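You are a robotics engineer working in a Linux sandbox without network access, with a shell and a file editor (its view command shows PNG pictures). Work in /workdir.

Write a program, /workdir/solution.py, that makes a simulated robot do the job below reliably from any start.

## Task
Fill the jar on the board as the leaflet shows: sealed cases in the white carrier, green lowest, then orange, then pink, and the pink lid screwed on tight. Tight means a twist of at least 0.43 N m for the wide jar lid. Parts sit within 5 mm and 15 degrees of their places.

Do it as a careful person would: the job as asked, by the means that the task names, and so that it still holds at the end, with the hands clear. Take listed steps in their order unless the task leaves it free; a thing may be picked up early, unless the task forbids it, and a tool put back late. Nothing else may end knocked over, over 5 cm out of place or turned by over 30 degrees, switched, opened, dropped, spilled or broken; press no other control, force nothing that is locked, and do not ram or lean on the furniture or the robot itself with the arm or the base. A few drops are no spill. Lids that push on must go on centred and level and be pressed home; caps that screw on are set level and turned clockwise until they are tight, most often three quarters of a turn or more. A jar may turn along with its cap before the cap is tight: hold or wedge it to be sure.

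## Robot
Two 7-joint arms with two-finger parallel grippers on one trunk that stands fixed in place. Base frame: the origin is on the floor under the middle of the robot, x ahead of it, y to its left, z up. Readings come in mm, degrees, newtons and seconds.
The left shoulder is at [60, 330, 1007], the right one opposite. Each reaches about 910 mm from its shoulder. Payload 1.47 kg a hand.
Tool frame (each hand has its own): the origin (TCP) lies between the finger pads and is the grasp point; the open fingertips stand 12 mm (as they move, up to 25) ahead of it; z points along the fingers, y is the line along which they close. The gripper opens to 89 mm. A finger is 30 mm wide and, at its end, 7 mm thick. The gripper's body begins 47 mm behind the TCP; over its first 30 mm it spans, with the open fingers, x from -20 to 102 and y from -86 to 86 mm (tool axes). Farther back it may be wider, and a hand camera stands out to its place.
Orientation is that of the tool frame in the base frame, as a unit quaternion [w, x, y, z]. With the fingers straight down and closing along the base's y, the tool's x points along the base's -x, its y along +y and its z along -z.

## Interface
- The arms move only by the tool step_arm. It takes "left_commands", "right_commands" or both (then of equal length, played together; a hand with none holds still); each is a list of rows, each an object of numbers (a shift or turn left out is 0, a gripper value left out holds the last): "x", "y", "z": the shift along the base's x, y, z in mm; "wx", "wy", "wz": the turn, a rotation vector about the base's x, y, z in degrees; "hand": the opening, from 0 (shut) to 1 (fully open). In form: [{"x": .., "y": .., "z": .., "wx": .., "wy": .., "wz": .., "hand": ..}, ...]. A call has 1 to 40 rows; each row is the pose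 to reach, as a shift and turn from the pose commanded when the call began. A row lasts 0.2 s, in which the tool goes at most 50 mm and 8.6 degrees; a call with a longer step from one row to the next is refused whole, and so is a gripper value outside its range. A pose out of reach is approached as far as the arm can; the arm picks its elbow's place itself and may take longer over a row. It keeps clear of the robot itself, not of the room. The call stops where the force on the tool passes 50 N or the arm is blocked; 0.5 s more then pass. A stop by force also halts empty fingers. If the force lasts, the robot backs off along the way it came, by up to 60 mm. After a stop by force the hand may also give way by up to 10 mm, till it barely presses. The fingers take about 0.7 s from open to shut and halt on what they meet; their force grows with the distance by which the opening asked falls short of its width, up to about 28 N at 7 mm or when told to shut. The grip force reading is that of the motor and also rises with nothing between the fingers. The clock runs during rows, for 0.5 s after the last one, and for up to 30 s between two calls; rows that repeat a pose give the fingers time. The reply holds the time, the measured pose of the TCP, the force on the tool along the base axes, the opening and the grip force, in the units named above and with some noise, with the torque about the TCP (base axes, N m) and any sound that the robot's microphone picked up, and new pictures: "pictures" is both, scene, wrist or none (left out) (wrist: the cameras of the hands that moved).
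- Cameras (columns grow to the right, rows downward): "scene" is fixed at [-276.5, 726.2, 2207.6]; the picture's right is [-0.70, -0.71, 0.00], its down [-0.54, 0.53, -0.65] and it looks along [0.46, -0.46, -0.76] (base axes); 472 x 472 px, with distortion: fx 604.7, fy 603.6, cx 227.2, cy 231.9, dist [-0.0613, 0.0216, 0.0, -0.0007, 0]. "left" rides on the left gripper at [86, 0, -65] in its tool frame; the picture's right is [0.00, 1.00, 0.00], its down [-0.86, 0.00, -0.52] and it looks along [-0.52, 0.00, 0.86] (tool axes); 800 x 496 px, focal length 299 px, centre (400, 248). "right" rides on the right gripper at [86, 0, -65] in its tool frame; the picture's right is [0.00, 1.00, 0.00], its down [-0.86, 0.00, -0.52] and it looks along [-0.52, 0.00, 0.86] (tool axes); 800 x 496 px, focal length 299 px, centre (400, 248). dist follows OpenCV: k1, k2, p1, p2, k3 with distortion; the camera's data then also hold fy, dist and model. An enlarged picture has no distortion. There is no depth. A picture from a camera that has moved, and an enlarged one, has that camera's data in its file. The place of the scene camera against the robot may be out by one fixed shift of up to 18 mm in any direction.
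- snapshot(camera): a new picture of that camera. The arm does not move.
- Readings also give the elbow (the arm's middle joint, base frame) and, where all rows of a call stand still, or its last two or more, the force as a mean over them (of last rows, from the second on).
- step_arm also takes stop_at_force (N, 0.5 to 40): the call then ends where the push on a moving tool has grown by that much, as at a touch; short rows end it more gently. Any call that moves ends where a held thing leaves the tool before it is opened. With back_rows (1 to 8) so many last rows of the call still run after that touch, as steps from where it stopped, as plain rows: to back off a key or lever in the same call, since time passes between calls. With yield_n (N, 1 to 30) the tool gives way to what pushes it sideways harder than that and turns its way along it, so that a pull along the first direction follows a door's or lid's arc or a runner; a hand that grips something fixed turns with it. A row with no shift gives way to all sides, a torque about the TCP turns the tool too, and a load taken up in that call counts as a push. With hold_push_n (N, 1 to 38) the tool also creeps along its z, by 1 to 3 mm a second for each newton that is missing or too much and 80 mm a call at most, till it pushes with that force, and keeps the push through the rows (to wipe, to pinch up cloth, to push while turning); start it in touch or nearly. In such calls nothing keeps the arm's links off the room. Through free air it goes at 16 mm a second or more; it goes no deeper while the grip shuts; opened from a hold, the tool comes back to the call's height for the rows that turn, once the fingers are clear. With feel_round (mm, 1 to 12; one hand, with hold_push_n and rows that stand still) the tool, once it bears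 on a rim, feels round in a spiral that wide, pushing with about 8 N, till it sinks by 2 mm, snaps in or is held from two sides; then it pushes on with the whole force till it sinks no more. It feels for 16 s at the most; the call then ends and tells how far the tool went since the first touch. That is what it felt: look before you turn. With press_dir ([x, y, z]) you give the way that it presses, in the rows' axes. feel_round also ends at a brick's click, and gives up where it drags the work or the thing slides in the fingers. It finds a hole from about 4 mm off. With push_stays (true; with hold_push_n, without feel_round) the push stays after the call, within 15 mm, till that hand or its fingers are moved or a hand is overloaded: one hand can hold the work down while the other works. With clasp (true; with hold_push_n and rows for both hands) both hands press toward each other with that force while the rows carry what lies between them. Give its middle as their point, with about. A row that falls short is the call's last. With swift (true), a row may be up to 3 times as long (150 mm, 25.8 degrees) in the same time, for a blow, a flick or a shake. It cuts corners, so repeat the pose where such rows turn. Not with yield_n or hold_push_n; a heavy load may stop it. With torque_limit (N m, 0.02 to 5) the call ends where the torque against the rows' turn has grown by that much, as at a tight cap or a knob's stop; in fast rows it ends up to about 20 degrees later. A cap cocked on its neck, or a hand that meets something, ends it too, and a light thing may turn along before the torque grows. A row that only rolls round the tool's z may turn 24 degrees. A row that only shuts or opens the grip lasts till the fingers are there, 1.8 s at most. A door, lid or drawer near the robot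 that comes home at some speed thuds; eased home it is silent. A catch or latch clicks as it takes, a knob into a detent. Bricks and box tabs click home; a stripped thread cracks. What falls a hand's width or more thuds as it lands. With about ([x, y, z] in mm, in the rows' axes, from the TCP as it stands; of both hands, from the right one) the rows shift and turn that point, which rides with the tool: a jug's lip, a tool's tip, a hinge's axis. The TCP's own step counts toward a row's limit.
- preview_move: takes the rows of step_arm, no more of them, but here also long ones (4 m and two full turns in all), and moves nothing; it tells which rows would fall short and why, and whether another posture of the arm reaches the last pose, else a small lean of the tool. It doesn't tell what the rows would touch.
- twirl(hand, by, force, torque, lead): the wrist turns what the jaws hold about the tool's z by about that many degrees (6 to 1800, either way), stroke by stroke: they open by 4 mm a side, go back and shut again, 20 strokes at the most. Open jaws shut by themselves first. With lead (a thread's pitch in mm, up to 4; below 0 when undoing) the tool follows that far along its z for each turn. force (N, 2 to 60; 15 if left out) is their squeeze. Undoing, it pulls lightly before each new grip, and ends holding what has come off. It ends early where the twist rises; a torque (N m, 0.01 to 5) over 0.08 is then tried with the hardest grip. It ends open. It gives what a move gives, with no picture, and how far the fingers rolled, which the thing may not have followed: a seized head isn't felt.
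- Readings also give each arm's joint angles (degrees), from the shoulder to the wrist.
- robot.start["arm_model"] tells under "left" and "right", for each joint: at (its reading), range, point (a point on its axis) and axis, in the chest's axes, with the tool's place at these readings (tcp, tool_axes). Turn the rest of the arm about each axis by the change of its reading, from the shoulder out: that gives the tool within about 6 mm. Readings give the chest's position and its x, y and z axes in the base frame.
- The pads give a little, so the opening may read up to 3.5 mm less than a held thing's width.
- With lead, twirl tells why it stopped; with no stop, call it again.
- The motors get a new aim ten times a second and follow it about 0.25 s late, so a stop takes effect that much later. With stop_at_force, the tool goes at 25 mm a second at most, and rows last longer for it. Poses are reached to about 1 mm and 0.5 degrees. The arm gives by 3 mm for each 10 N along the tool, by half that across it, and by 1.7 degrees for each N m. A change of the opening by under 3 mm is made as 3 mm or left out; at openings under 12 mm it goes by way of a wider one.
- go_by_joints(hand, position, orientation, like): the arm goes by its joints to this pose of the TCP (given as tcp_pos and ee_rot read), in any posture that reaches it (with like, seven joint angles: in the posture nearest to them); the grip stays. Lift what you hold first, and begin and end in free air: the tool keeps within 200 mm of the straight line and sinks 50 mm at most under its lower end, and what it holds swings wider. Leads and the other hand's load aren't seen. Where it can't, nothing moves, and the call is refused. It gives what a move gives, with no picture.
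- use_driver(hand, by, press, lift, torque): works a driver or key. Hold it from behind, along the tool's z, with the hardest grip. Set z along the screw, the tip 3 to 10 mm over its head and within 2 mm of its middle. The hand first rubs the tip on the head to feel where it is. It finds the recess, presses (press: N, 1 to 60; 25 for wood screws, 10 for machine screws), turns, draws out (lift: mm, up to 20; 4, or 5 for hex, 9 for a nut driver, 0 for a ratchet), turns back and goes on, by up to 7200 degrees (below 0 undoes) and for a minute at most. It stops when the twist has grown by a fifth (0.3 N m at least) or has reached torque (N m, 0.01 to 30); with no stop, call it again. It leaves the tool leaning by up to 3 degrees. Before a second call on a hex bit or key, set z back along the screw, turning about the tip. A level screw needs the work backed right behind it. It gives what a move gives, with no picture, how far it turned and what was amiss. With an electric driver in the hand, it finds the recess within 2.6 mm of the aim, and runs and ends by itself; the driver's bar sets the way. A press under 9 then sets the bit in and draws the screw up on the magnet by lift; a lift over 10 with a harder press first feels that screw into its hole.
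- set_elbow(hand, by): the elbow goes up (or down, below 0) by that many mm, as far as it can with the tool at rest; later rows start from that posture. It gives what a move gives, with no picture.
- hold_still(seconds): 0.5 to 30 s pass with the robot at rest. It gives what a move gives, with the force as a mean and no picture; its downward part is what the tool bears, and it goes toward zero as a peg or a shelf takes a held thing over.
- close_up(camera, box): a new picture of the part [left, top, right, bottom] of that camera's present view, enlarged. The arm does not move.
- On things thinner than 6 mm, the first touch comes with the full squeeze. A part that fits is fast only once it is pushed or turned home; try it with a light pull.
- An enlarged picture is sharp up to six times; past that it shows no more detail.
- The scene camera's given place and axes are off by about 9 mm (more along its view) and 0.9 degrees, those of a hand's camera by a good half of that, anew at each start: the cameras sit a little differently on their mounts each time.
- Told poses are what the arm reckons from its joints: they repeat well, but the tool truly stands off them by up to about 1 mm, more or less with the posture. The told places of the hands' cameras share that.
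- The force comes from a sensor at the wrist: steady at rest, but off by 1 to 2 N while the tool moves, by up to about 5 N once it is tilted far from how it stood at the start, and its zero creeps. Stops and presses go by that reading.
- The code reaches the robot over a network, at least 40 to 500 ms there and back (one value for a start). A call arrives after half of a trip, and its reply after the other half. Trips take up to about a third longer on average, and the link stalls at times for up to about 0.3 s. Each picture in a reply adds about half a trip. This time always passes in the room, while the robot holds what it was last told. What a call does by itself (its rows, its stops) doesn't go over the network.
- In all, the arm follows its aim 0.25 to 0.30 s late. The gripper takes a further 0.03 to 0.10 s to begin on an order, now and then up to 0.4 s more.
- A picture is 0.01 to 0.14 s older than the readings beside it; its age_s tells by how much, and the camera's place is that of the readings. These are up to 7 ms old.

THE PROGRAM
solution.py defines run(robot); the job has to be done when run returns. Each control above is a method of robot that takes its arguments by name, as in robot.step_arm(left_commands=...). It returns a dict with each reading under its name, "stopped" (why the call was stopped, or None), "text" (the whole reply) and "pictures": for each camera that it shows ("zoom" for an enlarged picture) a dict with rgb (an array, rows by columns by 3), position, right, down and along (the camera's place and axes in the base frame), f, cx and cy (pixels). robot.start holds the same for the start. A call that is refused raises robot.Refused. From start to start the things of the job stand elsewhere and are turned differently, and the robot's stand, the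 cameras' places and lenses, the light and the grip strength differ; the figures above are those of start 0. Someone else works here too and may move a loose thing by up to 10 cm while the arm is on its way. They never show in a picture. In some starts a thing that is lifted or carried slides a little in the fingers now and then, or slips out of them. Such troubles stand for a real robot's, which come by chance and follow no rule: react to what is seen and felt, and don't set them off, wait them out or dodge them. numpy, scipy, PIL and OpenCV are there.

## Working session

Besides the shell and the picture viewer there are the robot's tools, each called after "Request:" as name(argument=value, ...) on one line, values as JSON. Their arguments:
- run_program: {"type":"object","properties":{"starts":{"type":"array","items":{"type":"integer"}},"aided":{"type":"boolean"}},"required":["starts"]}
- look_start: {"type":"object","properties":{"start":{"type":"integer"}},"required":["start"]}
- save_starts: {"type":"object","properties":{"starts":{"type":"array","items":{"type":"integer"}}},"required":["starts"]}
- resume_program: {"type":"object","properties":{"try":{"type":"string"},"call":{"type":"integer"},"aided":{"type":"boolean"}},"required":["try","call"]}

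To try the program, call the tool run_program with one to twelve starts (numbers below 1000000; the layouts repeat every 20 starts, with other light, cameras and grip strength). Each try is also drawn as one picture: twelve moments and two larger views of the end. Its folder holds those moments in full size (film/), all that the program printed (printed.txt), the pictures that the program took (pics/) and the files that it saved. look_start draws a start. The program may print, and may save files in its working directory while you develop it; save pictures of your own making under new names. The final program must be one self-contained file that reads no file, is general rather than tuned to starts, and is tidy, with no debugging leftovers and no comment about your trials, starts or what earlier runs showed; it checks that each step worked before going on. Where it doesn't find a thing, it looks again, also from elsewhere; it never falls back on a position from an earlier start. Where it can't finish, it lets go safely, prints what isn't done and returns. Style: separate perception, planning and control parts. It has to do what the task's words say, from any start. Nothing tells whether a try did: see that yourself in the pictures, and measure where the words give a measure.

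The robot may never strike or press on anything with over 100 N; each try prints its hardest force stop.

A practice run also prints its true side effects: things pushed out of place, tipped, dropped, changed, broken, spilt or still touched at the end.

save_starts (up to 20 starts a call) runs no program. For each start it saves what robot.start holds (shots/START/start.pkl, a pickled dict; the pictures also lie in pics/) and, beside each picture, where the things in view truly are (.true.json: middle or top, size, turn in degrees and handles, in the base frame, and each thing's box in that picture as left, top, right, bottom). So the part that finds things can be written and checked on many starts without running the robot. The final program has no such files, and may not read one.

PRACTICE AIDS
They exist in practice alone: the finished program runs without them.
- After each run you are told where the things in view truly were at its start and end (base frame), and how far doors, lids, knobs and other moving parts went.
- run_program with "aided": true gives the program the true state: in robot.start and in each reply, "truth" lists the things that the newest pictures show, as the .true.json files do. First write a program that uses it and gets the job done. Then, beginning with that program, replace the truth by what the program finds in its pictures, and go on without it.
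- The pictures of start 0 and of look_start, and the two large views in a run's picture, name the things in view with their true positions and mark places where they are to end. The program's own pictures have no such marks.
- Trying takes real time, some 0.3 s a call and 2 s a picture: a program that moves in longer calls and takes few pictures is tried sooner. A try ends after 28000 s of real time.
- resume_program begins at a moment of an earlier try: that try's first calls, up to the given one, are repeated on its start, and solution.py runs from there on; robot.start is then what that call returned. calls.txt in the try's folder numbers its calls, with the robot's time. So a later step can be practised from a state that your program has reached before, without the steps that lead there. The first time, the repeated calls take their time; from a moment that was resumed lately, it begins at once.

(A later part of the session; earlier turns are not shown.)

```bash
cd /workdir; ls; ls src dev runs; wc -l src/*.py dev/*.py; cat src/a_geometry.py src/b_parts.py
```

```text
dev
pics
runs
shots
solution.py
src
start0
dev:
ba.pkl
ba.py
base.py
kin.py
learn_fingers.py
lib.py
mont.py
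rect.py

runs:
002_start1
003_start1
004_start1
005_start1
006_start1
007_start1
009_start11
009_start14
009_start25
009_start28
009_start3
009_start35

src:
a_geometry.py
b_parts.py
c_core.py
d_calib.py
e_models.py
f_find.py
  134 src/a_geometry.py
   59 src/b_parts.py
  166 src/c_core.py
   35 src/d_calib.py
   89 src/e_models.py
  207 src/f_find.py
   37 dev/ba.py
   50 dev/base.py
   40 dev/kin.py
   65 dev/learn_fingers.py
   85 dev/lib.py
   17 dev/mont.py
   18 dev/rect.py
 1002 total
"""Fill the jar as the leaflet shows: carrier in, green, orange and pink cases, lid on tight.

Lengths are in mm, angles in degrees, and places in the robot's base frame unless said otherwise.
The file has five parts: geometry, perception, planning, control and the job itself.
"""
import itertools
from dataclasses import dataclass, field

import cv2
import numpy as np
from scipy import ndimage
from scipy.spatial import ConvexHull
from scipy.spatial.transform import Rotation

# =====================================================================================
# Geometry
# =====================================================================================

UP = np.array([0.0, 0.0, 1.0])


def unit(v):
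    v = np.asarray(v, float)
    return v / (np.linalg.norm(v, axis=-1, keepdims=True) + 1e-12)


def wrap(angle, period=360.0):
    return (angle + period / 2) % period - period / 2


def heading(angle):
    """Level unit vector(s) at the given angle(s) from x."""
    a = np.radians(angle)
    return np.stack([np.cos(a), np.sin(a), np.zeros_like(a)], axis=-1)


def bearing(v):
    return float(np.degrees(np.arctan2(v[1], v[0])))


def grid(*axes):
    return np.stack(np.meshgrid(*axes, indexing="ij"), axis=-1).reshape(-1, len(axes))


def span(half, step):
    return np.arange(-round(half / step), round(half / step) + 1) * step


def turn(rotvec):
    return Rotation.from_rotvec(np.asarray(rotvec, float), degrees=True).as_matrix()


def rotvec(matrix):
    return Rotation.from_matrix(matrix).as_rotvec(degrees=True)


class Pose:
    """A rigid frame: origin `p` and axes as the columns of `R`."""

    def __init__(self, p=(0, 0, 0), R=None):
        self.p = np.array(p, float)
        self.R = np.eye(3) if R is None else np.array(R, float)

    @staticmethod
    def level(p, yaw=0.0):
        return Pose(p, turn([0, 0, yaw]))

    def __mul__(self, other):
        return Pose(self.apply(other.p), self.R @ other.R)

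    def inverse(self):
        return Pose(-self.p @ self.R, self.R.T)

    def apply(self, points):
        return np.asarray(points, float) @ self.R.T + self.p

    def local(self, points):
        return (np.asarray(points, float) - self.p) @ self.R

    def shifted(self, shift):
        return Pose(self.p + shift, self.R)

    def at_height(self, z):
        return Pose([self.p[0], self.p[1], z], self.R)

    def stepped(self, step):
        """This frame shifted by step[:3] and turned about its origin by step[3:]."""
        return Pose(self.p + step[:3], turn(step[3:6]) @ self.R)

    def step_to(self, other):
        return np.r_[other.p - self.p, rotvec(other.R @ self.R.T)]

    def levelled(self):
        return Pose.level(self.p, self.yaw)

    @property
    def yaw(self):
        """Turn about the vertical that is left when the tilt is taken out."""
        return float(np.degrees(np.arctan2(self.R[1, 0] - self.R[0, 1], self.R[0, 0] + self.R[1, 1])))

    @property
    def tilt(self):
        return float(np.degrees(np.arccos(np.clip(self.R[2, 2], -1, 1))))


class Solid:
    """A convex body, given by its corners."""

    def __init__(self, corners):
        self.corners = np.asarray(corners, float)
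        self.planes = np.unique(ConvexHull(self.corners).equations.round(4), axis=0)

    def gap(self, points):
        """How far points lie outside the body at least; below zero inside it."""
        return (points @ self.planes[:, :3].T + self.planes[:, 3]).max(-1)

    def hides(self, points, eye, margin):
        """Whether the body, grown by the margin, lies between each point and the eye."""
        here = points @ self.planes[:, :3].T + self.planes[:, 3] - margin
        there = self.planes[:, :3] @ eye + self.planes[:, 3] - margin
        crossing = here / np.where(here == there, 1e-9, here - there)
        enter = np.where(here > 0, np.where(there < 0, crossing, 2), 0).max(1)
        leave = np.where((here <= 0) & (there > 0), crossing, 1).min(1)
        return enter < leave


def box(x, y, z):
    return Solid(grid(x, y, z))


def spindle(profile, sides, centre=(0, 0, 0), phase=0.0):
    """A body of rotation about z with the given (radius, height) pairs."""
    ring = heading(phase + np.arange(sides) * 360.0 / sides)
    return Solid(np.concatenate([radius * ring + z * UP + centre for radius, z in profile]))
# ---- The parts and the gripper -------------------------------------------------------

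# Board frame: origin on its top under the jar's axis, x across the board away from the robot.
BOARD_X, BOARD_Y, BOARD_THICKNESS = (-195.0, 75.0), (-280.0, 280.0), 11.0
JAR_HEIGHT, JAR_FLOOR, JAR_MOUTH, JAR_RADIUS = 98.0, 4.0, 54.0, 63.0
JAR_BODY = spindle([(JAR_RADIUS, 0), (JAR_RADIUS, 80), (58, JAR_HEIGHT)], 24)
JAR_FOOT = spindle([(60.6, 0), (60.6, JAR_FLOOR)], 8, phase=22.5)
CHOCKS = [Solid(Pose.level([0, 0, 0], angle).apply(grid((57, 67), (-17.5, 17.5), (0, 7))))
          for angle in (45, 135, 225, 315)]

# Carrier frame: origin under the middle of its disc, x through the middle of a bay.
CARRIER_HEIGHT, CARRIER_FLOOR = 89.0, 3.0
BAY_ANGLES, BAY_RADIUS = (0.0, 120.0, 240.0), 27.1
CARRIER_DISC = spindle([(50.5, 0), (50.5, CARRIER_FLOOR)], 60)
CARRIER_POST = spindle([(15.1, CARRIER_FLOOR), (15.1, 57)], 3, phase=60)
CARRIER_KNOB = spindle([(6.4, 57), (8, 87), (6.9, CARRIER_HEIGHT)], 24)
CARRIER_PINS = [spindle([(1.85, CARRIER_FLOOR), (1.85, 59), (0.9, 60)], 8,
                        turn([0, 0, angle]) @ [44.3, side * 18.25, 0])
                for angle in BAY_ANGLES for side in (1, -1)]

# Lid frame: origin in the middle of its lower rim.
LID_SKIRT, LID_HEIGHT = 18.0, 42.0
LID_CAP = spindle([(59.1, 0), (59.35, LID_SKIRT - 1.1), (58.2, LID_SKIRT)], 60)
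LID_KNOB = spindle([(13.5, LID_SKIRT), (14, LID_HEIGHT - 3), (11.5, LID_HEIGHT)], 24)

# Case frame: origin in its middle, x toward the sealed side, z through the sealed top.
CASE_WIDTH, CASE_HEIGHT = 34.7, 18.2
LAYERS = ("green", "orange", "pink")


def rounded_box(half_width, half_height, corner, edge):
    corners = []
    for quarter, swing, rise, side in itertools.product(range(4), range(0, 91, 18), range(0, 91, 30), (1, -1)):
        middle = (half_width - corner) * np.sqrt(2) * heading(45 + 90 * quarter)
        radius = corner - edge + edge * np.cos(np.radians(rise))
        height = half_height - edge + edge * np.sin(np.radians(rise))
        corners.append(middle + radius * heading(90 * quarter + swing) + side * height * UP)
    return Solid(corners)


CASE_BODY = rounded_box(CASE_WIDTH / 2, CASE_HEIGHT / 2, 7.3, 3.0)

FULL_OPENING = 88.8


def fingertip(opening):
    """How far the fingertips stand ahead of the TCP."""
    return 25.0 - (opening / 2 - 10.0) ** 2 / 89.0


def finger_solids(opening):
    """Pads and links of both fingers, in the tool frame."""
    inner, tip = opening / 2, fingertip(opening)
    solids = []
    for side in (1, -1):
        solids.append(box((-15.2, 15.2), (side * inner, side * (inner + 7)), (tip - 40, tip)))
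        solids.append(Solid(np.r_[grid((-8, 8), (side * inner, side * (inner + 14)), (tip - 11, tip - 36)),
                                  grid((-8, 8), (side * 20, side * (57 + opening / 3)), [-47])]))
    return solids
```

```bash
cd /workdir; cat src/c_core.py src/d_calib.py src/e_models.py
```

```text
# =====================================================================================
# Perception: pictures and the fitting of outlines
# =====================================================================================


class View:
    """A picture and the pose of the camera that took it (x right, y down, z ahead)."""

    def __init__(self, picture, camera, screens=(), board_chroma=(0.25, -0.32)):
        self.camera = camera
        self.screens = list(screens)  # (solid, pose) of what the hand puts in the way
        self.board_chroma = np.array(board_chroma)
        self.f = float(picture["f"])
        self.centre = np.array([picture["cx"], picture["cy"]], float) - 0.5
        self.rgb = np.asarray(picture["rgb"], np.float32)
        self.size = np.array(self.rgb.shape[1::-1])
        self.smooth = cv2.GaussianBlur(self.rgb, (0, 0), 0.8) + np.float32(0.04 * np.percentile(self.rgb[::4, ::4], 90) + 1)
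        self.log = np.log(self.smooth)

    def project(self, points):
        q = self.camera.local(points)
        return self.centre + self.f * q[..., :2] / np.maximum(q[..., 2:], 1e-3)

    def rays(self, pixels):
        q = (np.asarray(pixels, float) - self.centre) / self.f
        return np.concatenate([q, np.ones_like(q[..., :1])], axis=-1) @ self.camera.R.T

    def on_level(self, pixels, z):
        """Where the rays through these pixels meet the height z."""
        rays = self.rays(pixels)
        return self.camera.p + rays * (z - self.camera.p[2]) / np.minimum(rays[..., 2:], -1e-3)

    def scale(self, point):
        """Pixels per mm at a point."""
        return self.f / max(self.camera.local(point)[2], 1.0)

    def shows(self, pixels, margin=2):
        return np.all((pixels >= margin) & (pixels <= self.size - 1 - margin), axis=-1)


def sample(image, pixels):
    """Bilinear samples of an image at an array of pixel places (..., 2)."""
    pixels = np.asarray(pixels, np.float32)
    flat = pixels.reshape(-1, 2)
    padded = np.zeros((-(-len(flat) // 512) * 512, 2), np.float32)
    padded[:len(flat)] = flat
    values = cv2.remap(image, padded.reshape(-1, 512, 2), None, cv2.INTER_LINEAR,
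                       borderMode=cv2.BORDER_REPLICATE)
    return values.reshape(len(padded), -1)[:len(flat)].reshape(pixels.shape[:-1] + image.shape[2:])


@dataclass
class Outline:
    """Points on the edges of a thing, in its own frame."""
    points: np.ndarray
    tangents: np.ndarray
    outward: np.ndarray   # any direction that leads from the thing across the edge
    contrast: np.ndarray  # expected change of log colour on the way out; zero if unknown

    def __getitem__(self, keep):
        return Outline(self.points[keep], self.tangents[keep], self.outward[keep], self.contrast[keep])

    def __add__(self, other):
        return Outline(*(np.concatenate([a, b]) for a, b in zip(vars(self).values(), vars(other).values())))

    def __len__(self):
        return len(self.points)


GAMMA = 2.2  # a lens blurs light, not pixel values
BRIGHTER = np.ones(3) / np.sqrt(3)
ANY = np.zeros(3)


def line(start, end, count, outward, contrast=ANY):
    points = np.linspace(np.array(start, float), np.array(end, float), count)
    same = np.ones((count, 1))
    return Outline(points, same * unit(points[-1] - points[0]), same * outward, same * contrast)


def circle(radius, z, count, contrast=ANY):
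    angles = np.arange(count) * 360.0 / count
    return Outline(radius * heading(angles) + z * UP, heading(angles + 90), heading(angles),
                   np.ones((count, 1)) * contrast)


def joined(outlines):
    outlines = list(outlines)
    return sum(outlines[1:], outlines[0])


def project_outline(view, pose, outline):
    """Pixel places of an outline and its outward normals in the picture."""
    pixels = view.project(pose.apply(outline.points))
    along = unit(view.project(pose.apply(outline.points + 0.05 * outline.tangents)) - pixels)
    normals = np.stack([along[:, 1], -along[:, 0]], axis=1)
    out = view.project(pose.apply(outline.points + 0.05 * outline.outward)) - pixels
    return pixels, normals * np.where((normals * out).sum(1) < 0, -1, 1)[:, None]


def find_edges(view, pixels, normals, contrast, reach, width):
    """For each point the offset (px) along its normal to the best edge, and that edge's strength."""
    spacing = max(0.5, reach / 16)
    offsets = span(reach + 6 * spacing, spacing)
    sideways = np.linspace(-width, width, 5)[:, None, None, None] * (normals[:, ::-1] * [1, -1])[:, None]
    places = pixels[:, None] + offsets[:, None] * normals[:, None] + sideways
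    profiles = sample(view.smooth, places).mean(0) ** GAMMA
    slopes = ndimage.gaussian_filter1d(profiles, 1.4, axis=1, order=1, mode="nearest") * 3.5 / GAMMA
    slopes = (slopes / ndimage.gaussian_filter1d(profiles, 6.0 / spacing, axis=1, mode="nearest"))[:, 5:-5]
    offsets = offsets[5:-5]
    known = contrast.any(1)[:, None]
    strength = np.where(known, (slopes * contrast[:, None]).sum(2), np.linalg.norm(slopes, axis=2))
    peaks = (strength[:, 1:-1] >= strength[:, :-2]) & (strength[:, 1:-1] >= strength[:, 2:])
    nearness = np.exp(-0.8 * (offsets[1:-1] / reach) ** 2)
    best = np.argmax(np.where(peaks, strength[:, 1:-1] * nearness, -1), axis=1) + 1
    rows = np.arange(len(best))
    before, at, after = (strength[rows, best + k] for k in (-1, 0, 1))
    vertex = np.clip(0.5 * (after - before) / (2 * at - before - after + 1e-9), -0.5, 0.5)
    return offsets[best] + vertex * spacing, np.where(peaks[rows, best - 1], np.maximum(at, 0), 0)


@dataclass
class Fit:
    pose: Pose
    support: float  # share of the outline that lies on an edge of the picture


def fit_outline(views, outline_of, pose, freedom, reaches, faint=0.08, tolerance=0.4):
    """Move a pose till the thing's outline lies on the edges of the pictures.

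    outline_of(view, pose) gives the outline that a view should show. `freedom` holds the spread
    allowed for the shift and the turn about the first pose, `reaches` how far (mm) edges are sought
    in each round, and `faint` the strength below which an edge counts less.
    """
    first, support = pose, 0.0
    stiffness = np.r_[1 / np.maximum(np.array(freedom, float), 1e-3), 1 / 0.15] ** 2
    for reach in reaches:
        rows, misses, weights = [], [], []
        for view in views:
            outline = outline_of(view, pose)
            pixels, normals = project_outline(view, pose, outline)
            seen = view.shows(pixels, 3)
            if not seen.any():
                continue
            outline, pixels, normals = outline[seen], pixels[seen], normals[seen]
            scale = view.scale(pose.apply(outline.points.mean(0)))
            offsets, strength = find_edges(view, pixels, normals, outline.contrast,
                                           max(reach * scale, 1.5), max(0.6 * scale, 1.0))
            columns = [((view.project(pose.stepped(step).apply(outline.points)) - pixels) * normals).sum(1)
                       for step in 0.01 * np.eye(6)]
            # The last column lets the whole outline swell a little, as blur makes it do.
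            rows.append(np.c_[np.array(columns).T / (0.01 * scale), np.ones(len(pixels))])
            misses.append(offsets / scale)
            weights.append(strength ** 2 / (strength ** 2 + faint ** 2))
        if not rows:
            return Fit(pose, 0.0)
        rows, misses, weights = map(np.concatenate, (rows, misses, weights))
        strayed, step = np.r_[first.step_to(pose), 0], np.zeros(7)
        for width in (reach, reach / 2, reach / 3, reach / 4, reach / 4):
            width = max(width, tolerance / 2)
            w = weights / (1 + ((misses - rows @ step) / width) ** 2) ** 2 / (2 * width) ** 2
            step = np.linalg.solve(rows.T @ (rows * w[:, None]) + np.diag(stiffness),
                                   rows.T @ (w * misses) - stiffness * strayed)
        pose = pose.stepped(step)
        support = float(np.mean(weights * np.exp(-0.5 * ((misses - rows @ step) / tolerance) ** 2)))
    return Fit(pose, support)
# =====================================================================================
# Perception: where a hand's camera truly sits
# =====================================================================================

NOMINAL_MOUNT = Pose([86.3, 0.0, -64.8], turn([0, -31.15, 0]) @ turn([0, 0, 90]))

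# Edges of a fully open finger as its camera sees them, in the tool frame: ends, points, way out.
FINGER_EDGES = (
    ((8.0, 44.7, 11.3), (-11.0, 44.7, 11.3), 12, (0, -1, 0.3)),
    ((-15.0, 44.53, 6.0), (-15.0, 44.52, -22.0), 16, (-0.3, -1, 0)),
    ((15.15, 51.85, 9.0), (15.15, 51.88, 1.6), 8, (0.3, 1, 0)),
    ((7.65, 58.4, -1.0), (7.65, 58.49, -17.5), 12, (0.3, 1, 0)),
    ((14.45, 48.0, 11.12), (14.45, 50.8, 11.12), 4, (1, 0, 1)),
)


def measure_mount(pictures):
    """The camera's pose in the tool frame, from the outline of the open fingers in its pictures."""
    views = [View(picture, NOMINAL_MOUNT) for picture in pictures]
    outline = joined(line(np.multiply(a, mirror), np.multiply(b, mirror), count, np.multiply(out, mirror), BRIGHTER)
                     for mirror in ((1, 1, 1), (1, -1, 1)) for a, b, count, out in FINGER_EDGES)
    normals = project_outline(views[0], Pose(), outline)[1]
    shift = np.zeros(3)
    for across, along, step, gap in ((12, 20, 1.33, 4), (2, 3, 0.5, 2)):
        shifts = shift + grid(span(across, step), span(across, step), span(along, 1.5 * step)) @ NOMINAL_MOUNT.R.T
        pixels = views[0].project(outline.points + shifts[:, None])
        score = 0
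        for view in views:
            grey = cv2.GaussianBlur(view.log.mean(2), (0, 0), 1.0)
            rise = sample(grey, pixels + gap * normals) - sample(grey, pixels - gap * normals)
            score = score + np.clip(rise, -0.7, 0.7).mean(1)
        shift = shifts[np.argmax(score)]
    fit = fit_outline(views, lambda view, pose: outline, Pose(shift), [5, 5, 5, 1.2, 1.2, 1.2],
                      [1.5, 1.0, 0.7, 0.5], faint=0.15, tolerance=0.2)
    return Fit(fit.pose.inverse() * NOMINAL_MOUNT, fit.support)
# =====================================================================================
# Perception: how the parts look
# =====================================================================================

# Colour as (log red/green, log blue/green), less that of the board in the same light.
CHROMA = {"green": (-1.1, -0.3), "orange": (0.52, -0.72), "pink": (0.68, 0.6),
          "lid": (0.12, 0.35), "white": (-0.17, 0.27)}
TO_CHROMA = np.array([[1.0, -1.0, 0.0], [0.0, -1.0, 1.0]])


def away_from(colour):
    """The change of log colour at the edge of a thing of this colour, whatever the shade."""
    return -unit(np.array(CHROMA[colour]) @ TO_CHROMA)


def silhouette(solid, view, pose, spacing, contrast):
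    pixels = view.project(pose.apply(solid.corners))
    ring = cv2.convexHull(pixels.astype(np.float32), returnPoints=False)[:, 0]
    ring = np.r_[ring, ring[:1]]
    run = np.r_[0, np.cumsum(np.linalg.norm(np.diff(pixels[ring], axis=0), axis=1))]
    middle = solid.corners.mean(0)
    count = int(np.clip(run[-1] / (spacing * view.scale(pose.apply(middle))), 4, 200))
    at = (np.arange(count) + 0.5) * run[-1] / count
    k = np.clip(np.searchsorted(run, at) - 1, 0, len(ring) - 2)
    a, b = solid.corners[ring[k]], solid.corners[ring[k + 1]]
    points = a + (b - a) * ((at - run[k]) / (run[k + 1] - run[k] + 1e-9))[:, None]
    return Outline(points, unit(b - a), unit(points - middle), np.ones((count, 1)) * contrast)


def polygon(corners, count, contrast=ANY):
    """The sides of a flat polygon, short of its corners."""
    corners = np.asarray(corners, float)
    return joined(line(a + 0.15 * (b - a), b - 0.15 * (b - a), count, unit((a + b) / 2 - corners.mean(0)), contrast)
                  for a, b in zip(corners, np.roll(corners, 1, axis=0)))


@dataclass
class Model:
    """The look of a part: (solid, spacing, contrast) bodies and (outline, facing) marks on them."""
    bodies: list
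    marks: list = field(default_factory=list)

    def outline(self, view, pose, screens=()):
        """The edges that the view should show; screens are (solid, pose) pairs that may hide some."""
        eye = pose.local(view.camera.p)
        pieces = [silhouette(solid, view, pose, spacing, contrast) for solid, spacing, contrast in self.bodies]
        pieces += [mark[(unit(eye - mark.points) * facing).sum(1) > 0.25] for mark, facing in self.marks]
        outline = joined(pieces)
        if len(self.bodies) > 1:
            for solid, _, _ in self.bodies:
                outline = outline[~solid.hides(outline.points, eye, -0.3)]
        for solid, where in list(screens) + view.screens:
            points = where.local(pose.apply(outline.points))
            outline = outline[~solid.hides(points, where.local(view.camera.p), 1.0)]
        return outline


SEAL_TOP = np.array([[5.9, -5.1, 9.1], [15.5, -5.1, 9.1], [15.5, 5.1, 9.1], [5.9, 5.1, 9.1]])
SEAL_SIDE = np.array([[17.2, -5.1, -5.8], [17.2, -5.1, 6.7], [17.2, 5.1, 6.7], [17.2, 5.1, -5.8]])


def case_model(colour):
    off_seal = unit(-away_from(colour) - 0.6 * BRIGHTER)
    return Model([(CASE_BODY, 2.0, away_from(colour))],
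                 [(polygon(SEAL_TOP, 5, off_seal), UP), (polygon(SEAL_SIDE, 3, off_seal), heading(0))])


CASE_MODELS = {colour: case_model(colour) for colour in LAYERS}

OFF_WHITE = unit(away_from("white") - 0.35 * BRIGHTER)
CARRIER_MODEL = Model(
    [(CARRIER_DISC, 5.0, OFF_WHITE), (CARRIER_POST, 4.0, ANY), (CARRIER_KNOB, 2.0, ANY)]
    + [(pin, 4.0, OFF_WHITE) for pin in CARRIER_PINS],
    [(polygon(CARRIER_POST.corners[3:], 5), UP)])

LID_MODEL = Model([(LID_CAP, 4.0, away_from("lid"))])

BOARD_EDGES = polygon([[BOARD_X[i], BOARD_Y[j], 0] for i, j in ((0, 0), (1, 0), (1, 1), (0, 1))], 24,
                      unit([0.4, 0.4, -0.8]))
JAR_MODEL = Model([(JAR_FOOT, 5.0, away_from("white"))] + [(chock, 3.0, BRIGHTER) for chock in CHOCKS])


def jar_outline(view, pose, screens=()):
    """Foot, chocks and those stretches of the rim that the thread does not cross."""
    eye = unit(pose.local(view.camera.p)[:2])
    outer = circle(JAR_MOUTH + 2, JAR_HEIGHT, 90, away_from("white"))
    inner = circle(JAR_MOUTH, JAR_HEIGHT, 90, -away_from("white"))
    rim = outer[outer.outward[:, :2] @ eye < -0.1] + inner[inner.outward[:, :2] @ eye > 0.7]
    return Model(JAR_MODEL.bodies, [(rim, UP)]).outline(view, pose, screens)
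```

```bash
cd /workdir; cat src/f_find.py; cat dev/lib.py; cat dev/kin.py
```

```text
# =====================================================================================
# Perception: finding the parts
# =====================================================================================


def hidden(view, points):
    """Which points lie outside the picture or behind the hand."""
    flat = points.reshape(-1, 3)
    out = ~view.shows(view.project(flat))
    for solid, where in view.screens:
        pixels = view.project(where.apply(solid.corners))
        mask = np.zeros(view.rgb.shape[:2], np.uint8)
        cv2.fillConvexPoly(mask, cv2.convexHull(np.clip(pixels, -1e4, 1e4).astype(np.int32)), 1)
        out |= sample(cv2.dilate(mask, np.ones((5, 5))), view.project(flat)) > 0
    return out.reshape(points.shape[:-1])


def sweep(views, outline, z, xs, ys):
    """How well a flat outline at height z matches the pictures at each place of a grid."""
    step = xs[1] - xs[0]
    cells = np.round(outline.points[:, :2] / step).astype(int)
    pad = np.abs(cells).max(0)
    gx, gy = (np.arange(-p, len(a) + p) * step + a[0] for a, p in zip((xs, ys), pad))
    plane = grid(gx, gy, [z]).reshape(len(gx), len(gy), 3)
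    normals = outline.tangents[:, 1::-1] * [1, -1]
    normals = normals * np.sign((normals * outline.outward[:, :2]).sum(1))[:, None]
    score = np.zeros((len(xs), len(ys)), np.float32)
    for view in views:
        top = cv2.GaussianBlur(sample(view.log, view.project(plane)), (0, 0), 0.8)
        seen = ndimage.binary_erosion(~hidden(view, plane), iterations=2)
        slopes = np.concatenate(np.gradient(top, axis=(0, 1)), axis=2) * seen[..., None]
        for (i, j), normal, contrast in zip(cells + pad, normals, outline.contrast):
            direction = np.outer(normal, contrast).ravel().astype(np.float32)
            score += np.tanh(slopes[i:i + len(xs), j:j + len(ys)] @ direction / 0.025)
    return score / (len(cells) * len(views))


def peaks(score, xs, ys, count, apart):
    size = int(apart / (xs[1] - xs[0]))
    spots = np.argwhere(score == ndimage.maximum_filter(score, size))
    spots = sorted(spots, key=lambda ij: -score[tuple(ij)])[:count]
    return [(score[i, j], xs[i], ys[j]) for i, j in spots]


def find_board(views, heights=np.arange(737.0, 790.0, 8.0)):
    """The board's frame, from its edges, the chocks and the jar's foot."""
    chocks = joined(polygon(chock.corners[[1, 3, 7, 5]], 3, BRIGHTER) for chock in CHOCKS)
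    pattern = BOARD_EDGES + chocks + polygon(JAR_FOOT.corners[8:], 3, away_from("white"))
    xs, ys = np.arange(300.0, 850.0, 4.0), np.arange(-300.0, 300.0, 4.0)
    _, x, y, z = max(peaks(sweep(views, pattern, z, xs, ys), xs, ys, 1, 40)[0] + (z,) for z in heights)
    return fit_outline(views, lambda view, pose: BOARD_EDGES + JAR_MODEL.outline(view, pose),
                       Pose([x, y, z]), [10, 10, 10, 0, 0, 3], [8, 6, 4, 3, 2], tolerance=1.2)


def fit_jar(views, pose, screens=()):
    return fit_outline(views, lambda view, at: jar_outline(view, at, screens), pose,
                       [3, 3, 2, 0, 0, 1], [3, 2, 1.2, 0.8], faint=0.03, tolerance=0.5)


def chroma(view):
    return view.log @ TO_CHROMA.T.astype(np.float32) - view.board_chroma.astype(np.float32)


def board_chroma(view, board):
    """The colour of the bare board as this camera sees it."""
    points = board.apply(grid(np.arange(*BOARD_X, 6.0), np.arange(*BOARD_Y, 6.0), [0]))
    return np.median(sample(view.log, view.project(points[~hidden(view, points)])), axis=0) @ TO_CHROMA.T


def colour_mask(view, colour):
    u, v = np.moveaxis(cv2.GaussianBlur(chroma(view), (0, 0), 0.7), 2, 0)
    tint = u + 0.4 * v  # the same in warm and in cool light
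    return {"green": tint < -0.5,
            "orange": (u > 0.27) & (v < 0.1 - 0.6 * u) & (u > -0.4 * v),
            "pink": (tint > 0.5) & (v > 0.15),
            "lid": (tint > 0.13) & (tint < 0.45) & (v > 0.1 + 0.3 * u)}[colour]


def blobs(view, colour, z, areas):
    """Convex hulls of the patches of a colour whose size (mm², at height z) lies within `areas`."""
    size = max(1, int(1.5 * view.scale(view.on_level(view.size / 2, z)))) | 1
    mask = cv2.morphologyEx(colour_mask(view, colour).astype(np.uint8), cv2.MORPH_OPEN, np.ones((size, size)))
    mask = cv2.morphologyEx(mask, cv2.MORPH_CLOSE, np.ones((size + 2, size + 2)))
    found = []
    for contour in cv2.findContours(mask, cv2.RETR_EXTERNAL, cv2.CHAIN_APPROX_SIMPLE)[0]:
        hull = cv2.convexHull(contour)[:, 0].astype(float)
        middle = view.on_level((hull.min(0) + hull.max(0)) / 2, z)
        slant = view.camera.local(middle)[2] / np.linalg.norm(middle - view.camera.p)
        if areas[0] < cv2.contourArea(hull.astype(np.float32)) * slant / view.scale(middle) ** 2 < areas[1]:
            found.append((hull, middle))
    return found


def leanings(tilts):
    """Turns that lean the z axis by each of the tilts, toward all sides."""
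    return np.array([turn(tilt * heading(side)) for tilt in tilts
                     for side in np.linspace(0, 360, max(1, round(26 * np.sin(np.radians(tilt)))), endpoint=False)])


CASE_TURNS = np.array([lean @ turn([0, 0, yaw]) for lean in leanings([0, 13, 26, 40, 90, 154, 167, 180])
                       for yaw in range(0, 360, 10)])
LID_TURNS = leanings([0, 6, 12, 18])


def match_hull(view, hull, middle, solid, turns):
    """For each turn of a solid, where it best fills a patch's hull, and by how much (mm) it misses."""
    ray = unit(middle - view.camera.p)
    across = unit(np.cross(view.camera.R[:, 1], ray))
    axes = np.c_[across, np.cross(ray, across), ray]
    ways = heading(np.arange(0, 360, 15.0))[:, :2]
    seen = view.rays(hull) @ axes
    reach = (seen[:, :2] / seen[:, 2:] @ ways.T).max(0) + 0.5 / view.f
    distance = np.linalg.norm(middle - view.camera.p)
    corners = (solid.corners @ turns.transpose(0, 2, 1) @ axes).astype(np.float32)
    model = (corners[..., :2] / (distance + corners[..., 2:]) @ ways.T.astype(np.float32)).max(1)
    design = np.concatenate([np.broadcast_to(ways, model.shape + (2,)), model[..., None]], axis=2)
    normal = design.transpose(0, 2, 1)
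    answer = np.linalg.solve(normal @ design, (normal @ reach)[..., None])
    miss = np.sqrt((((design @ answer)[..., 0] - reach) ** 2).mean(1)) * distance
    answer = answer[..., 0]
    places = view.camera.p + np.c_[answer[:, :2], np.ones(len(turns))] @ axes.T * distance / answer[:, 2:]
    return places, miss


def seal_match(view, colour, places, turns):
    """For each pose of a case: paleness where its seals would be, less that beside them."""
    paleness = np.clip(1 - chroma(view) @ np.float32(CHROMA[colour]) / np.sum(np.square(CHROMA[colour])), 0, 1)
    score = np.zeros(len(turns))
    for corners, facing in ((SEAL_TOP, UP), (SEAL_SIDE, heading(0))):
        middle = corners.mean(0)
        on = middle + 0.6 * (np.r_[corners, [middle]] - middle)
        beside = np.concatenate([middle + 0.3 * (corners - middle) + [0, side, 0] for side in (-8, 8)])
        values = sample(paleness, view.project(places[:, None] + np.r_[on, beside] @ turns.transpose(0, 2, 1)))
        shown = (unit(view.camera.p - places) * (turns @ facing)).sum(1)
        score += (values[:, :len(on)].mean(1) - values[:, len(on):].mean(1) - 0.25) * np.clip(2 * shown - 0.2, 0, 1)
    return score


def fit_case(views, colour, pose, freedom=(4, 4, 6, 12, 12, 10), screens=(), reaches=(2.5, 1.8, 1.2, 0.8)):
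    blur = 1.0 / views[0].scale(pose.p)
    return fit_outline(views, lambda view, at: CASE_MODELS[colour].outline(view, at, screens), pose, freedom,
                       reaches, faint=0.06, tolerance=max(0.4, 0.6 * blur))


def find_cases(view, colour, z, wanted, tries):
    """Poses of the cases of a colour in one picture; `wanted` picks the patches by their place."""
    found = []
    for hull, middle in blobs(view, colour, z, (450, 2300)):
        if not wanted(middle):
            continue
        places, miss = match_hull(view, hull, middle, CASE_BODY, CASE_TURNS)
        cost = miss - 1.5 * seal_match(view, colour, places, CASE_TURNS) + 0.15 * (1 - CASE_TURNS[:, 2, 2])
        fits = []
        for _ in range(tries):
            best = np.argmin(cost)
            fits.append(fit_case([view], colour, Pose(places[best], CASE_TURNS[best])))
            fits[-1].merit = fits[-1].support + 0.2 * seal_match(
                view, colour, fits[-1].pose.p[None], fits[-1].pose.R[None])[0]
            cost[(CASE_TURNS * CASE_TURNS[best]).sum((1, 2)) > 1 + 2 * np.cos(np.radians(20))] = np.inf
        found.append(max(fits, key=lambda fit: fit.merit))
    return found


def edge_score(view, outline, pose, reach=1.0):
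    """Share of an outline that has an edge of the picture close by."""
    pixels, normals = project_outline(view, pose, outline)
    scale = view.scale(pose.p)
    strength = find_edges(view, pixels, normals, outline.contrast, max(reach * scale, 1.0), max(scale, 1.0))[1]
    return float(np.mean(view.shows(pixels) * strength / (strength + 0.04))) if len(outline) else 0.0


def fit_carrier(views, pose, freedom=(4, 4, 3, 0, 0, 5), screens=(), reaches=(2.5, 1.5, 1.0, 0.8)):
    blur = 1.0 / views[0].scale(pose.p)
    return fit_outline(views, lambda view, at: CARRIER_MODEL.outline(view, at, screens), pose, freedom,
                       reaches, faint=0.025, tolerance=max(0.4, 0.7 * blur))


def find_carrier(views, z, xs, ys, wanted):
    """The upright carrier, by its disc and then its pins and post."""
    disc = circle(50.5, 0, 48, OFF_WHITE)
    disc_model = Model(CARRIER_MODEL.bodies[:1])
    fits = [Fit(Pose(), 0.0)]
    spots = [(x, y) for _, x, y in peaks(sweep(views, disc, z + 3, xs, ys), xs, ys, 8, 40) if wanted([x, y, z])]
    for x, y in spots[:3]:
        place = fit_outline(views, disc_model.outline, Pose([x, y, z]), [4, 4, 4, 0, 0, 0], [4, 3, 2],
                            faint=0.04, tolerance=1.0).pose.p
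        pose = max((Pose.level(place, yaw) for yaw in range(0, 120, 3)),
                   key=lambda at: sum(edge_score(view, CARRIER_MODEL.outline(view, at), at) for view in views))
        fits.append(fit_carrier(views, pose))
    return max(fits, key=lambda fit: fit.support)


def fit_lid(views, pose, freedom=(4, 4, 6, 8, 8, 0), reaches=(3, 2, 1.2, 0.8)):
    blur = 1.0 / views[0].scale(pose.p)
    return fit_outline(views, LID_MODEL.outline, pose, freedom, reaches, faint=0.04, tolerance=max(0.4, 0.7 * blur))


def find_lid(view, z, wanted):
    """The lid, lying on or near the height z."""
    fits = [Fit(Pose(), 0.0)]
    for hull, middle in blobs(view, "lid", z + LID_SKIRT, (5000, 18000)):
        if wanted(middle):
            places, miss = match_hull(view, hull, middle - LID_SKIRT * UP, LID_CAP, LID_TURNS)
            best = np.argmin(miss)
            for pose in (Pose(places[best], LID_TURNS[best]), Pose(middle - LID_SKIRT * UP)):
                fits.append(fit_lid([view], pose, (10, 10, 8, 6, 6, 0), (8, 5, 3, 2, 1.2, 0.8)))
    return max(fits, key=lambda fit: fit.support)
import sys,glob,pickle,os,time,json
for _f in sorted(glob.glob('/workdir/src/*.py')):
    exec(compile(open(_f).read(),_f,'exec'),globals())
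from PIL import Image
np.set_printoptions(suppress=True,precision=2,linewidth=170)
def load(f): return pickle.load(open(f,'rb'))
def told(p): return Pose(p['position'],Rotation.from_matrix(np.c_[p['right'],p['down'],p['along']]).as_matrix())
def show_img(view,s=1):
    im=view.rgb; im=np.clip(255*(im/np.percentile(im,98))**0.8,0,255).astype(np.uint8)
    return cv2.resize(im,None,fx=s,fy=s,interpolation=cv2.INTER_CUBIC) if s!=1 else im.copy()
def dots(im,px,c=(0,255,255),s=1,r=1):
    for u in px:
        if np.all(np.abs(u)<1e4): cv2.circle(im,(int(round(((u[0]+.5)*s-.5)*16)),int(round(((u[1]+.5)*s-.5)*16))),int(r*16),c,-1,cv2.LINE_AA,4)
    return im
def tile(ims,cols,out='/tmp/a.png'):
    h=max(i.shape[0] for i in ims);w=max(i.shape[1] for i in ims)
    W=np.zeros((h*((len(ims)+cols-1)//cols),w*cols,3),np.uint8)
    for k,i in enumerate(ims): W[h*(k//cols):h*(k//cols)+i.shape[0],w*(k%cols):w*(k%cols)+i.shape[1]]=i if i.ndim==3 else i[...,None]
    Image.fromarray(W).save(out)
def text(im,t,xy=(4,16),c=(255,255,0),s=0.5):
    cv2.putText(im,t,tuple(int(v) for v in xy),0,s,(0,0,0),3); cv2.putText(im,t,tuple(int(v) for v in xy),0,s,c,1); return im
def qpose(p,q): return Pose(p,Rotation.from_quat([*q[1:],q[0]]).as_matrix())
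_mounts={}
def mount_of(d,h):
    f=f'{d}/{h}_mount.pkl'
    if not os.path.exists(f):
        if os.path.exists(f'{d}/{h}_s0.pkl'): ps=[load(g) for g in (f'{d}/{h}_s0.pkl',f'{d}/{h}_s1.pkl') if os.path.exists(g)]
        else: ps=[load('/workdir/shots/%s/start.pkl'%d.split('start')[-1])['pictures'][h]]
        m=measure_mount(ps); pickle.dump((m.pose.p,m.pose.R),open(f,'wb'))
    return Pose(*load(f))
def dview(d,name,src='told'):
    p=load(f'{d}/{name}.pkl'); h=p['cam']
    T=told(p)*NOMINAL_MOUNT.inverse() if src=='told' else qpose(p[h+'_p'],p[h+'_q'])
    v=View(p,T*mount_of(d,h)); v.tool=T; return v
def truth(d,name): return [t for t in load(d+'/truth.pkl') if t['name']==name]
DS=['/workdir/runs/009_start%d'%n for n in(25,3,28,14)]
def rectify(v,pose,half,s=4,grid_=10,hy=None):
    hy=hy or half
    g=np.stack(np.meshgrid(np.arange(-half,half,1/s)+.5/s,-(np.arange(-hy,hy,1/s)+.5/s)),-1)
    im=sample(show_img(v),v.project(pose.apply(np.concatenate([g,g[...,:1]*0],-1)))).copy()
    if grid_:
        o=im.copy()
        for k in range(-int(half//grid_),int(half//grid_)+1):
            x=int((half+k*grid_)*s); cv2.line(o,(x,0),(x,im.shape[0]),(0,255,255),1)
            if k%2==0: cv2.putText(im,str(k*grid_),(x-8,10),0,.35,(255,0,0),1)
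        for k in range(-int(hy//grid_),int(hy//grid_)+1):
            y=int((hy-k*grid_)*s); cv2.line(o,(0,y),(im.shape[1],y),(0,255,255),1)
            if k%2==0: cv2.putText(im,str(k*grid_),(0,y+4),0,.35,(255,0,0),1)
        im=(im*.8+o*.2).astype(np.uint8)
    return im
def shot_truth(n):
    T={}
    for m in (n%20,n%20+20):
        for c in('scene','left','right'):
            t=json.load(open(f'/workdir/shots/{m}/pics/000_{c}.true.json'))
            for x in t['things']:
                k=(x['name'],)+tuple(np.round(x['centre']))
                if not any(k[0]==o[0] and np.linalg.norm(np.subtract(k[1:],o[1:]))<5 for o in T): T[k]=x
    return list(T.values())
def shot_view(n,h):
    s=load(f'/workdir/shots/{n}/start.pkl'); f=f'/workdir/shots/{n}/{h}_mount.pkl'
    if not os.path.exists(f):
        m=measure_mount([s['pictures'][h]]); pickle.dump((m.pose.p,m.pose.R),open(f,'wb'))
    T=qpose(s[h+'_tcp_pos'],s[h+'_ee_rot']); v=View(s['pictures'][h],T*Pose(*load(f))); v.tool=T; return v
def scatter(sets,xr,yr,size=700,step=0.25):
    im=np.full((size,size,3),255,np.uint8)
    f=lambda x,y:(int((x-xr[0])/(xr[1]-xr[0])*size),int(size-(y-yr[0])/(yr[1]-yr[0])*size))
    for x in np.arange(xr[0],xr[1],step): cv2.line(im,f(x,yr[0]),f(x,yr[1]),(220,220,220)); cv2.putText(im,'%.2f'%x,(f(x,0)[0],size-4),0,.35,(0,0,0))
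    for y in np.arange(yr[0],yr[1],step): cv2.line(im,f(xr[0],y),f(xr[1],y),(220,220,220)); cv2.putText(im,'%.2f'%y,(0,f(0,y)[1]),0,.35,(0,0,0))
    for c,X in sets:
        for x,y in X: cv2.circle(im,f(x,y),2,c,-1)
    return im
def descend(x,score,scales,steps=(0.6,0.3,0.3,0.15)):
    score(x,True); best=score(x)
    for st in steps:
        for k in x:
            for sg in(1,-1):
                moved=False
                while True:
                    y=dict(x); y[k]+=sg*st*scales.get(k,1); s=score(y)
                    if s<=best: break
                    best,x,moved=s,y,True
                if moved: break
        score(x,True); best=score(x)
    return x
class Kin:
    def __init__(s,m,chest):
        s.at=np.array(m['at'],float); s.rng=np.array(m['range'],float); s.pt=np.array(m['point'],float)+chest
        ax=np.array(m['axis'],float); s.ax=ax/np.linalg.norm(ax,axis=1,keepdims=True)
        s.tcp=np.array(m['tcp'],float)+chest; s.R0=Rot.from_matrix(np.array(m['tool_axes']).T).as_matrix()
    def fk(s,q):
        R=np.eye(3);t=np.zeros(3);P=[];A=[]
        Rs=Rot.from_rotvec(s.ax*np.radians(q-s.at)[:,None]).as_matrix()
        for i in range(7):
            P.append(R@s.pt[i]+t);A.append(R@s.ax[i])
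            t=t+R@(s.pt[i]-Rs[i]@s.pt[i]);R=R@Rs[i]
        return R@s.tcp+t,R@s.R0,np.array(P),np.array(A)
    def ik(s,p,R,q0,j3=0):
        q=np.array(q0,float)
        for it in range(100):
            pp,RR,P,A=s.fk(q)
            e=np.r_[(p-pp)/300,Rot.from_matrix(R@RR.T).as_rotvec(),np.radians(j3-q[2])]
            if np.abs(e).max()<1e-4: return q
            J=np.vstack([np.cross(A,pp-P).T/300,A.T,np.eye(7)[2]])
            d=np.linalg.solve(J.T@J+1e-4*np.eye(7),J.T@e)
            q+=np.degrees(d*min(1,0.4/np.abs(d).max()))
        return None
def quat(R):
    q=R.as_quat(); return [float(q[3]),float(q[0]),float(q[1]),float(q[2])]
def gj(b,h,p,R,j3=0):
    if not hasattr(b,'K'): b.K={k:Kin(b.r.start['arm_model'][k],np.array(b.r.start['chest position'])) for k in('left','right')}
    q=b.K[h].ik(np.array(p,float),R.as_matrix(),np.array([30,0,0,110,0,60,0.]),j3)
    q[6]=(q[6]+180)%360-180
    t0=time.time()
    r=b.upd(b.r.go_by_joints(hand=h,position=[float(v) for v in p],orientation=quat(R),like=[float(v) for v in q]))
    p1,R1=b.pose(h)
    print('gj',h,np.round(p,1),'->',p1,'angerr %.2f'%np.degrees((R1*R.inv()).magnitude()),'like',np.round(q),'got',r[h+'_joint angles'],r['stopped'],'t',r['time_s'],'real %.1f'%(time.time()-t0))
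    return r
def grip(b,h,mm):
    r=b.upd(b.r.step_arm(**{h+'_commands':[{'hand':mm/88.8}]}))
    print('grip',h,mm,r[h+'_opening'],r[h+'_grip_force'],r[h+'_ft_force'],r['time_s'])
def look(b,h,name,X,rad):
    p,R=b.pose(h); cam=dict(position=p+R.apply([86,0,-65]),right=R.apply([0,1,0]),down=R.apply([-.854,0,-.52]),along=R.apply([-.52,0,.854]),f=298.6,cx=400,cy=248)
    return zoom_at(b,h,name,cam,X,rad)
def dirv(a): return np.array([np.cos(np.radians(a)),np.sin(np.radians(a))])
```

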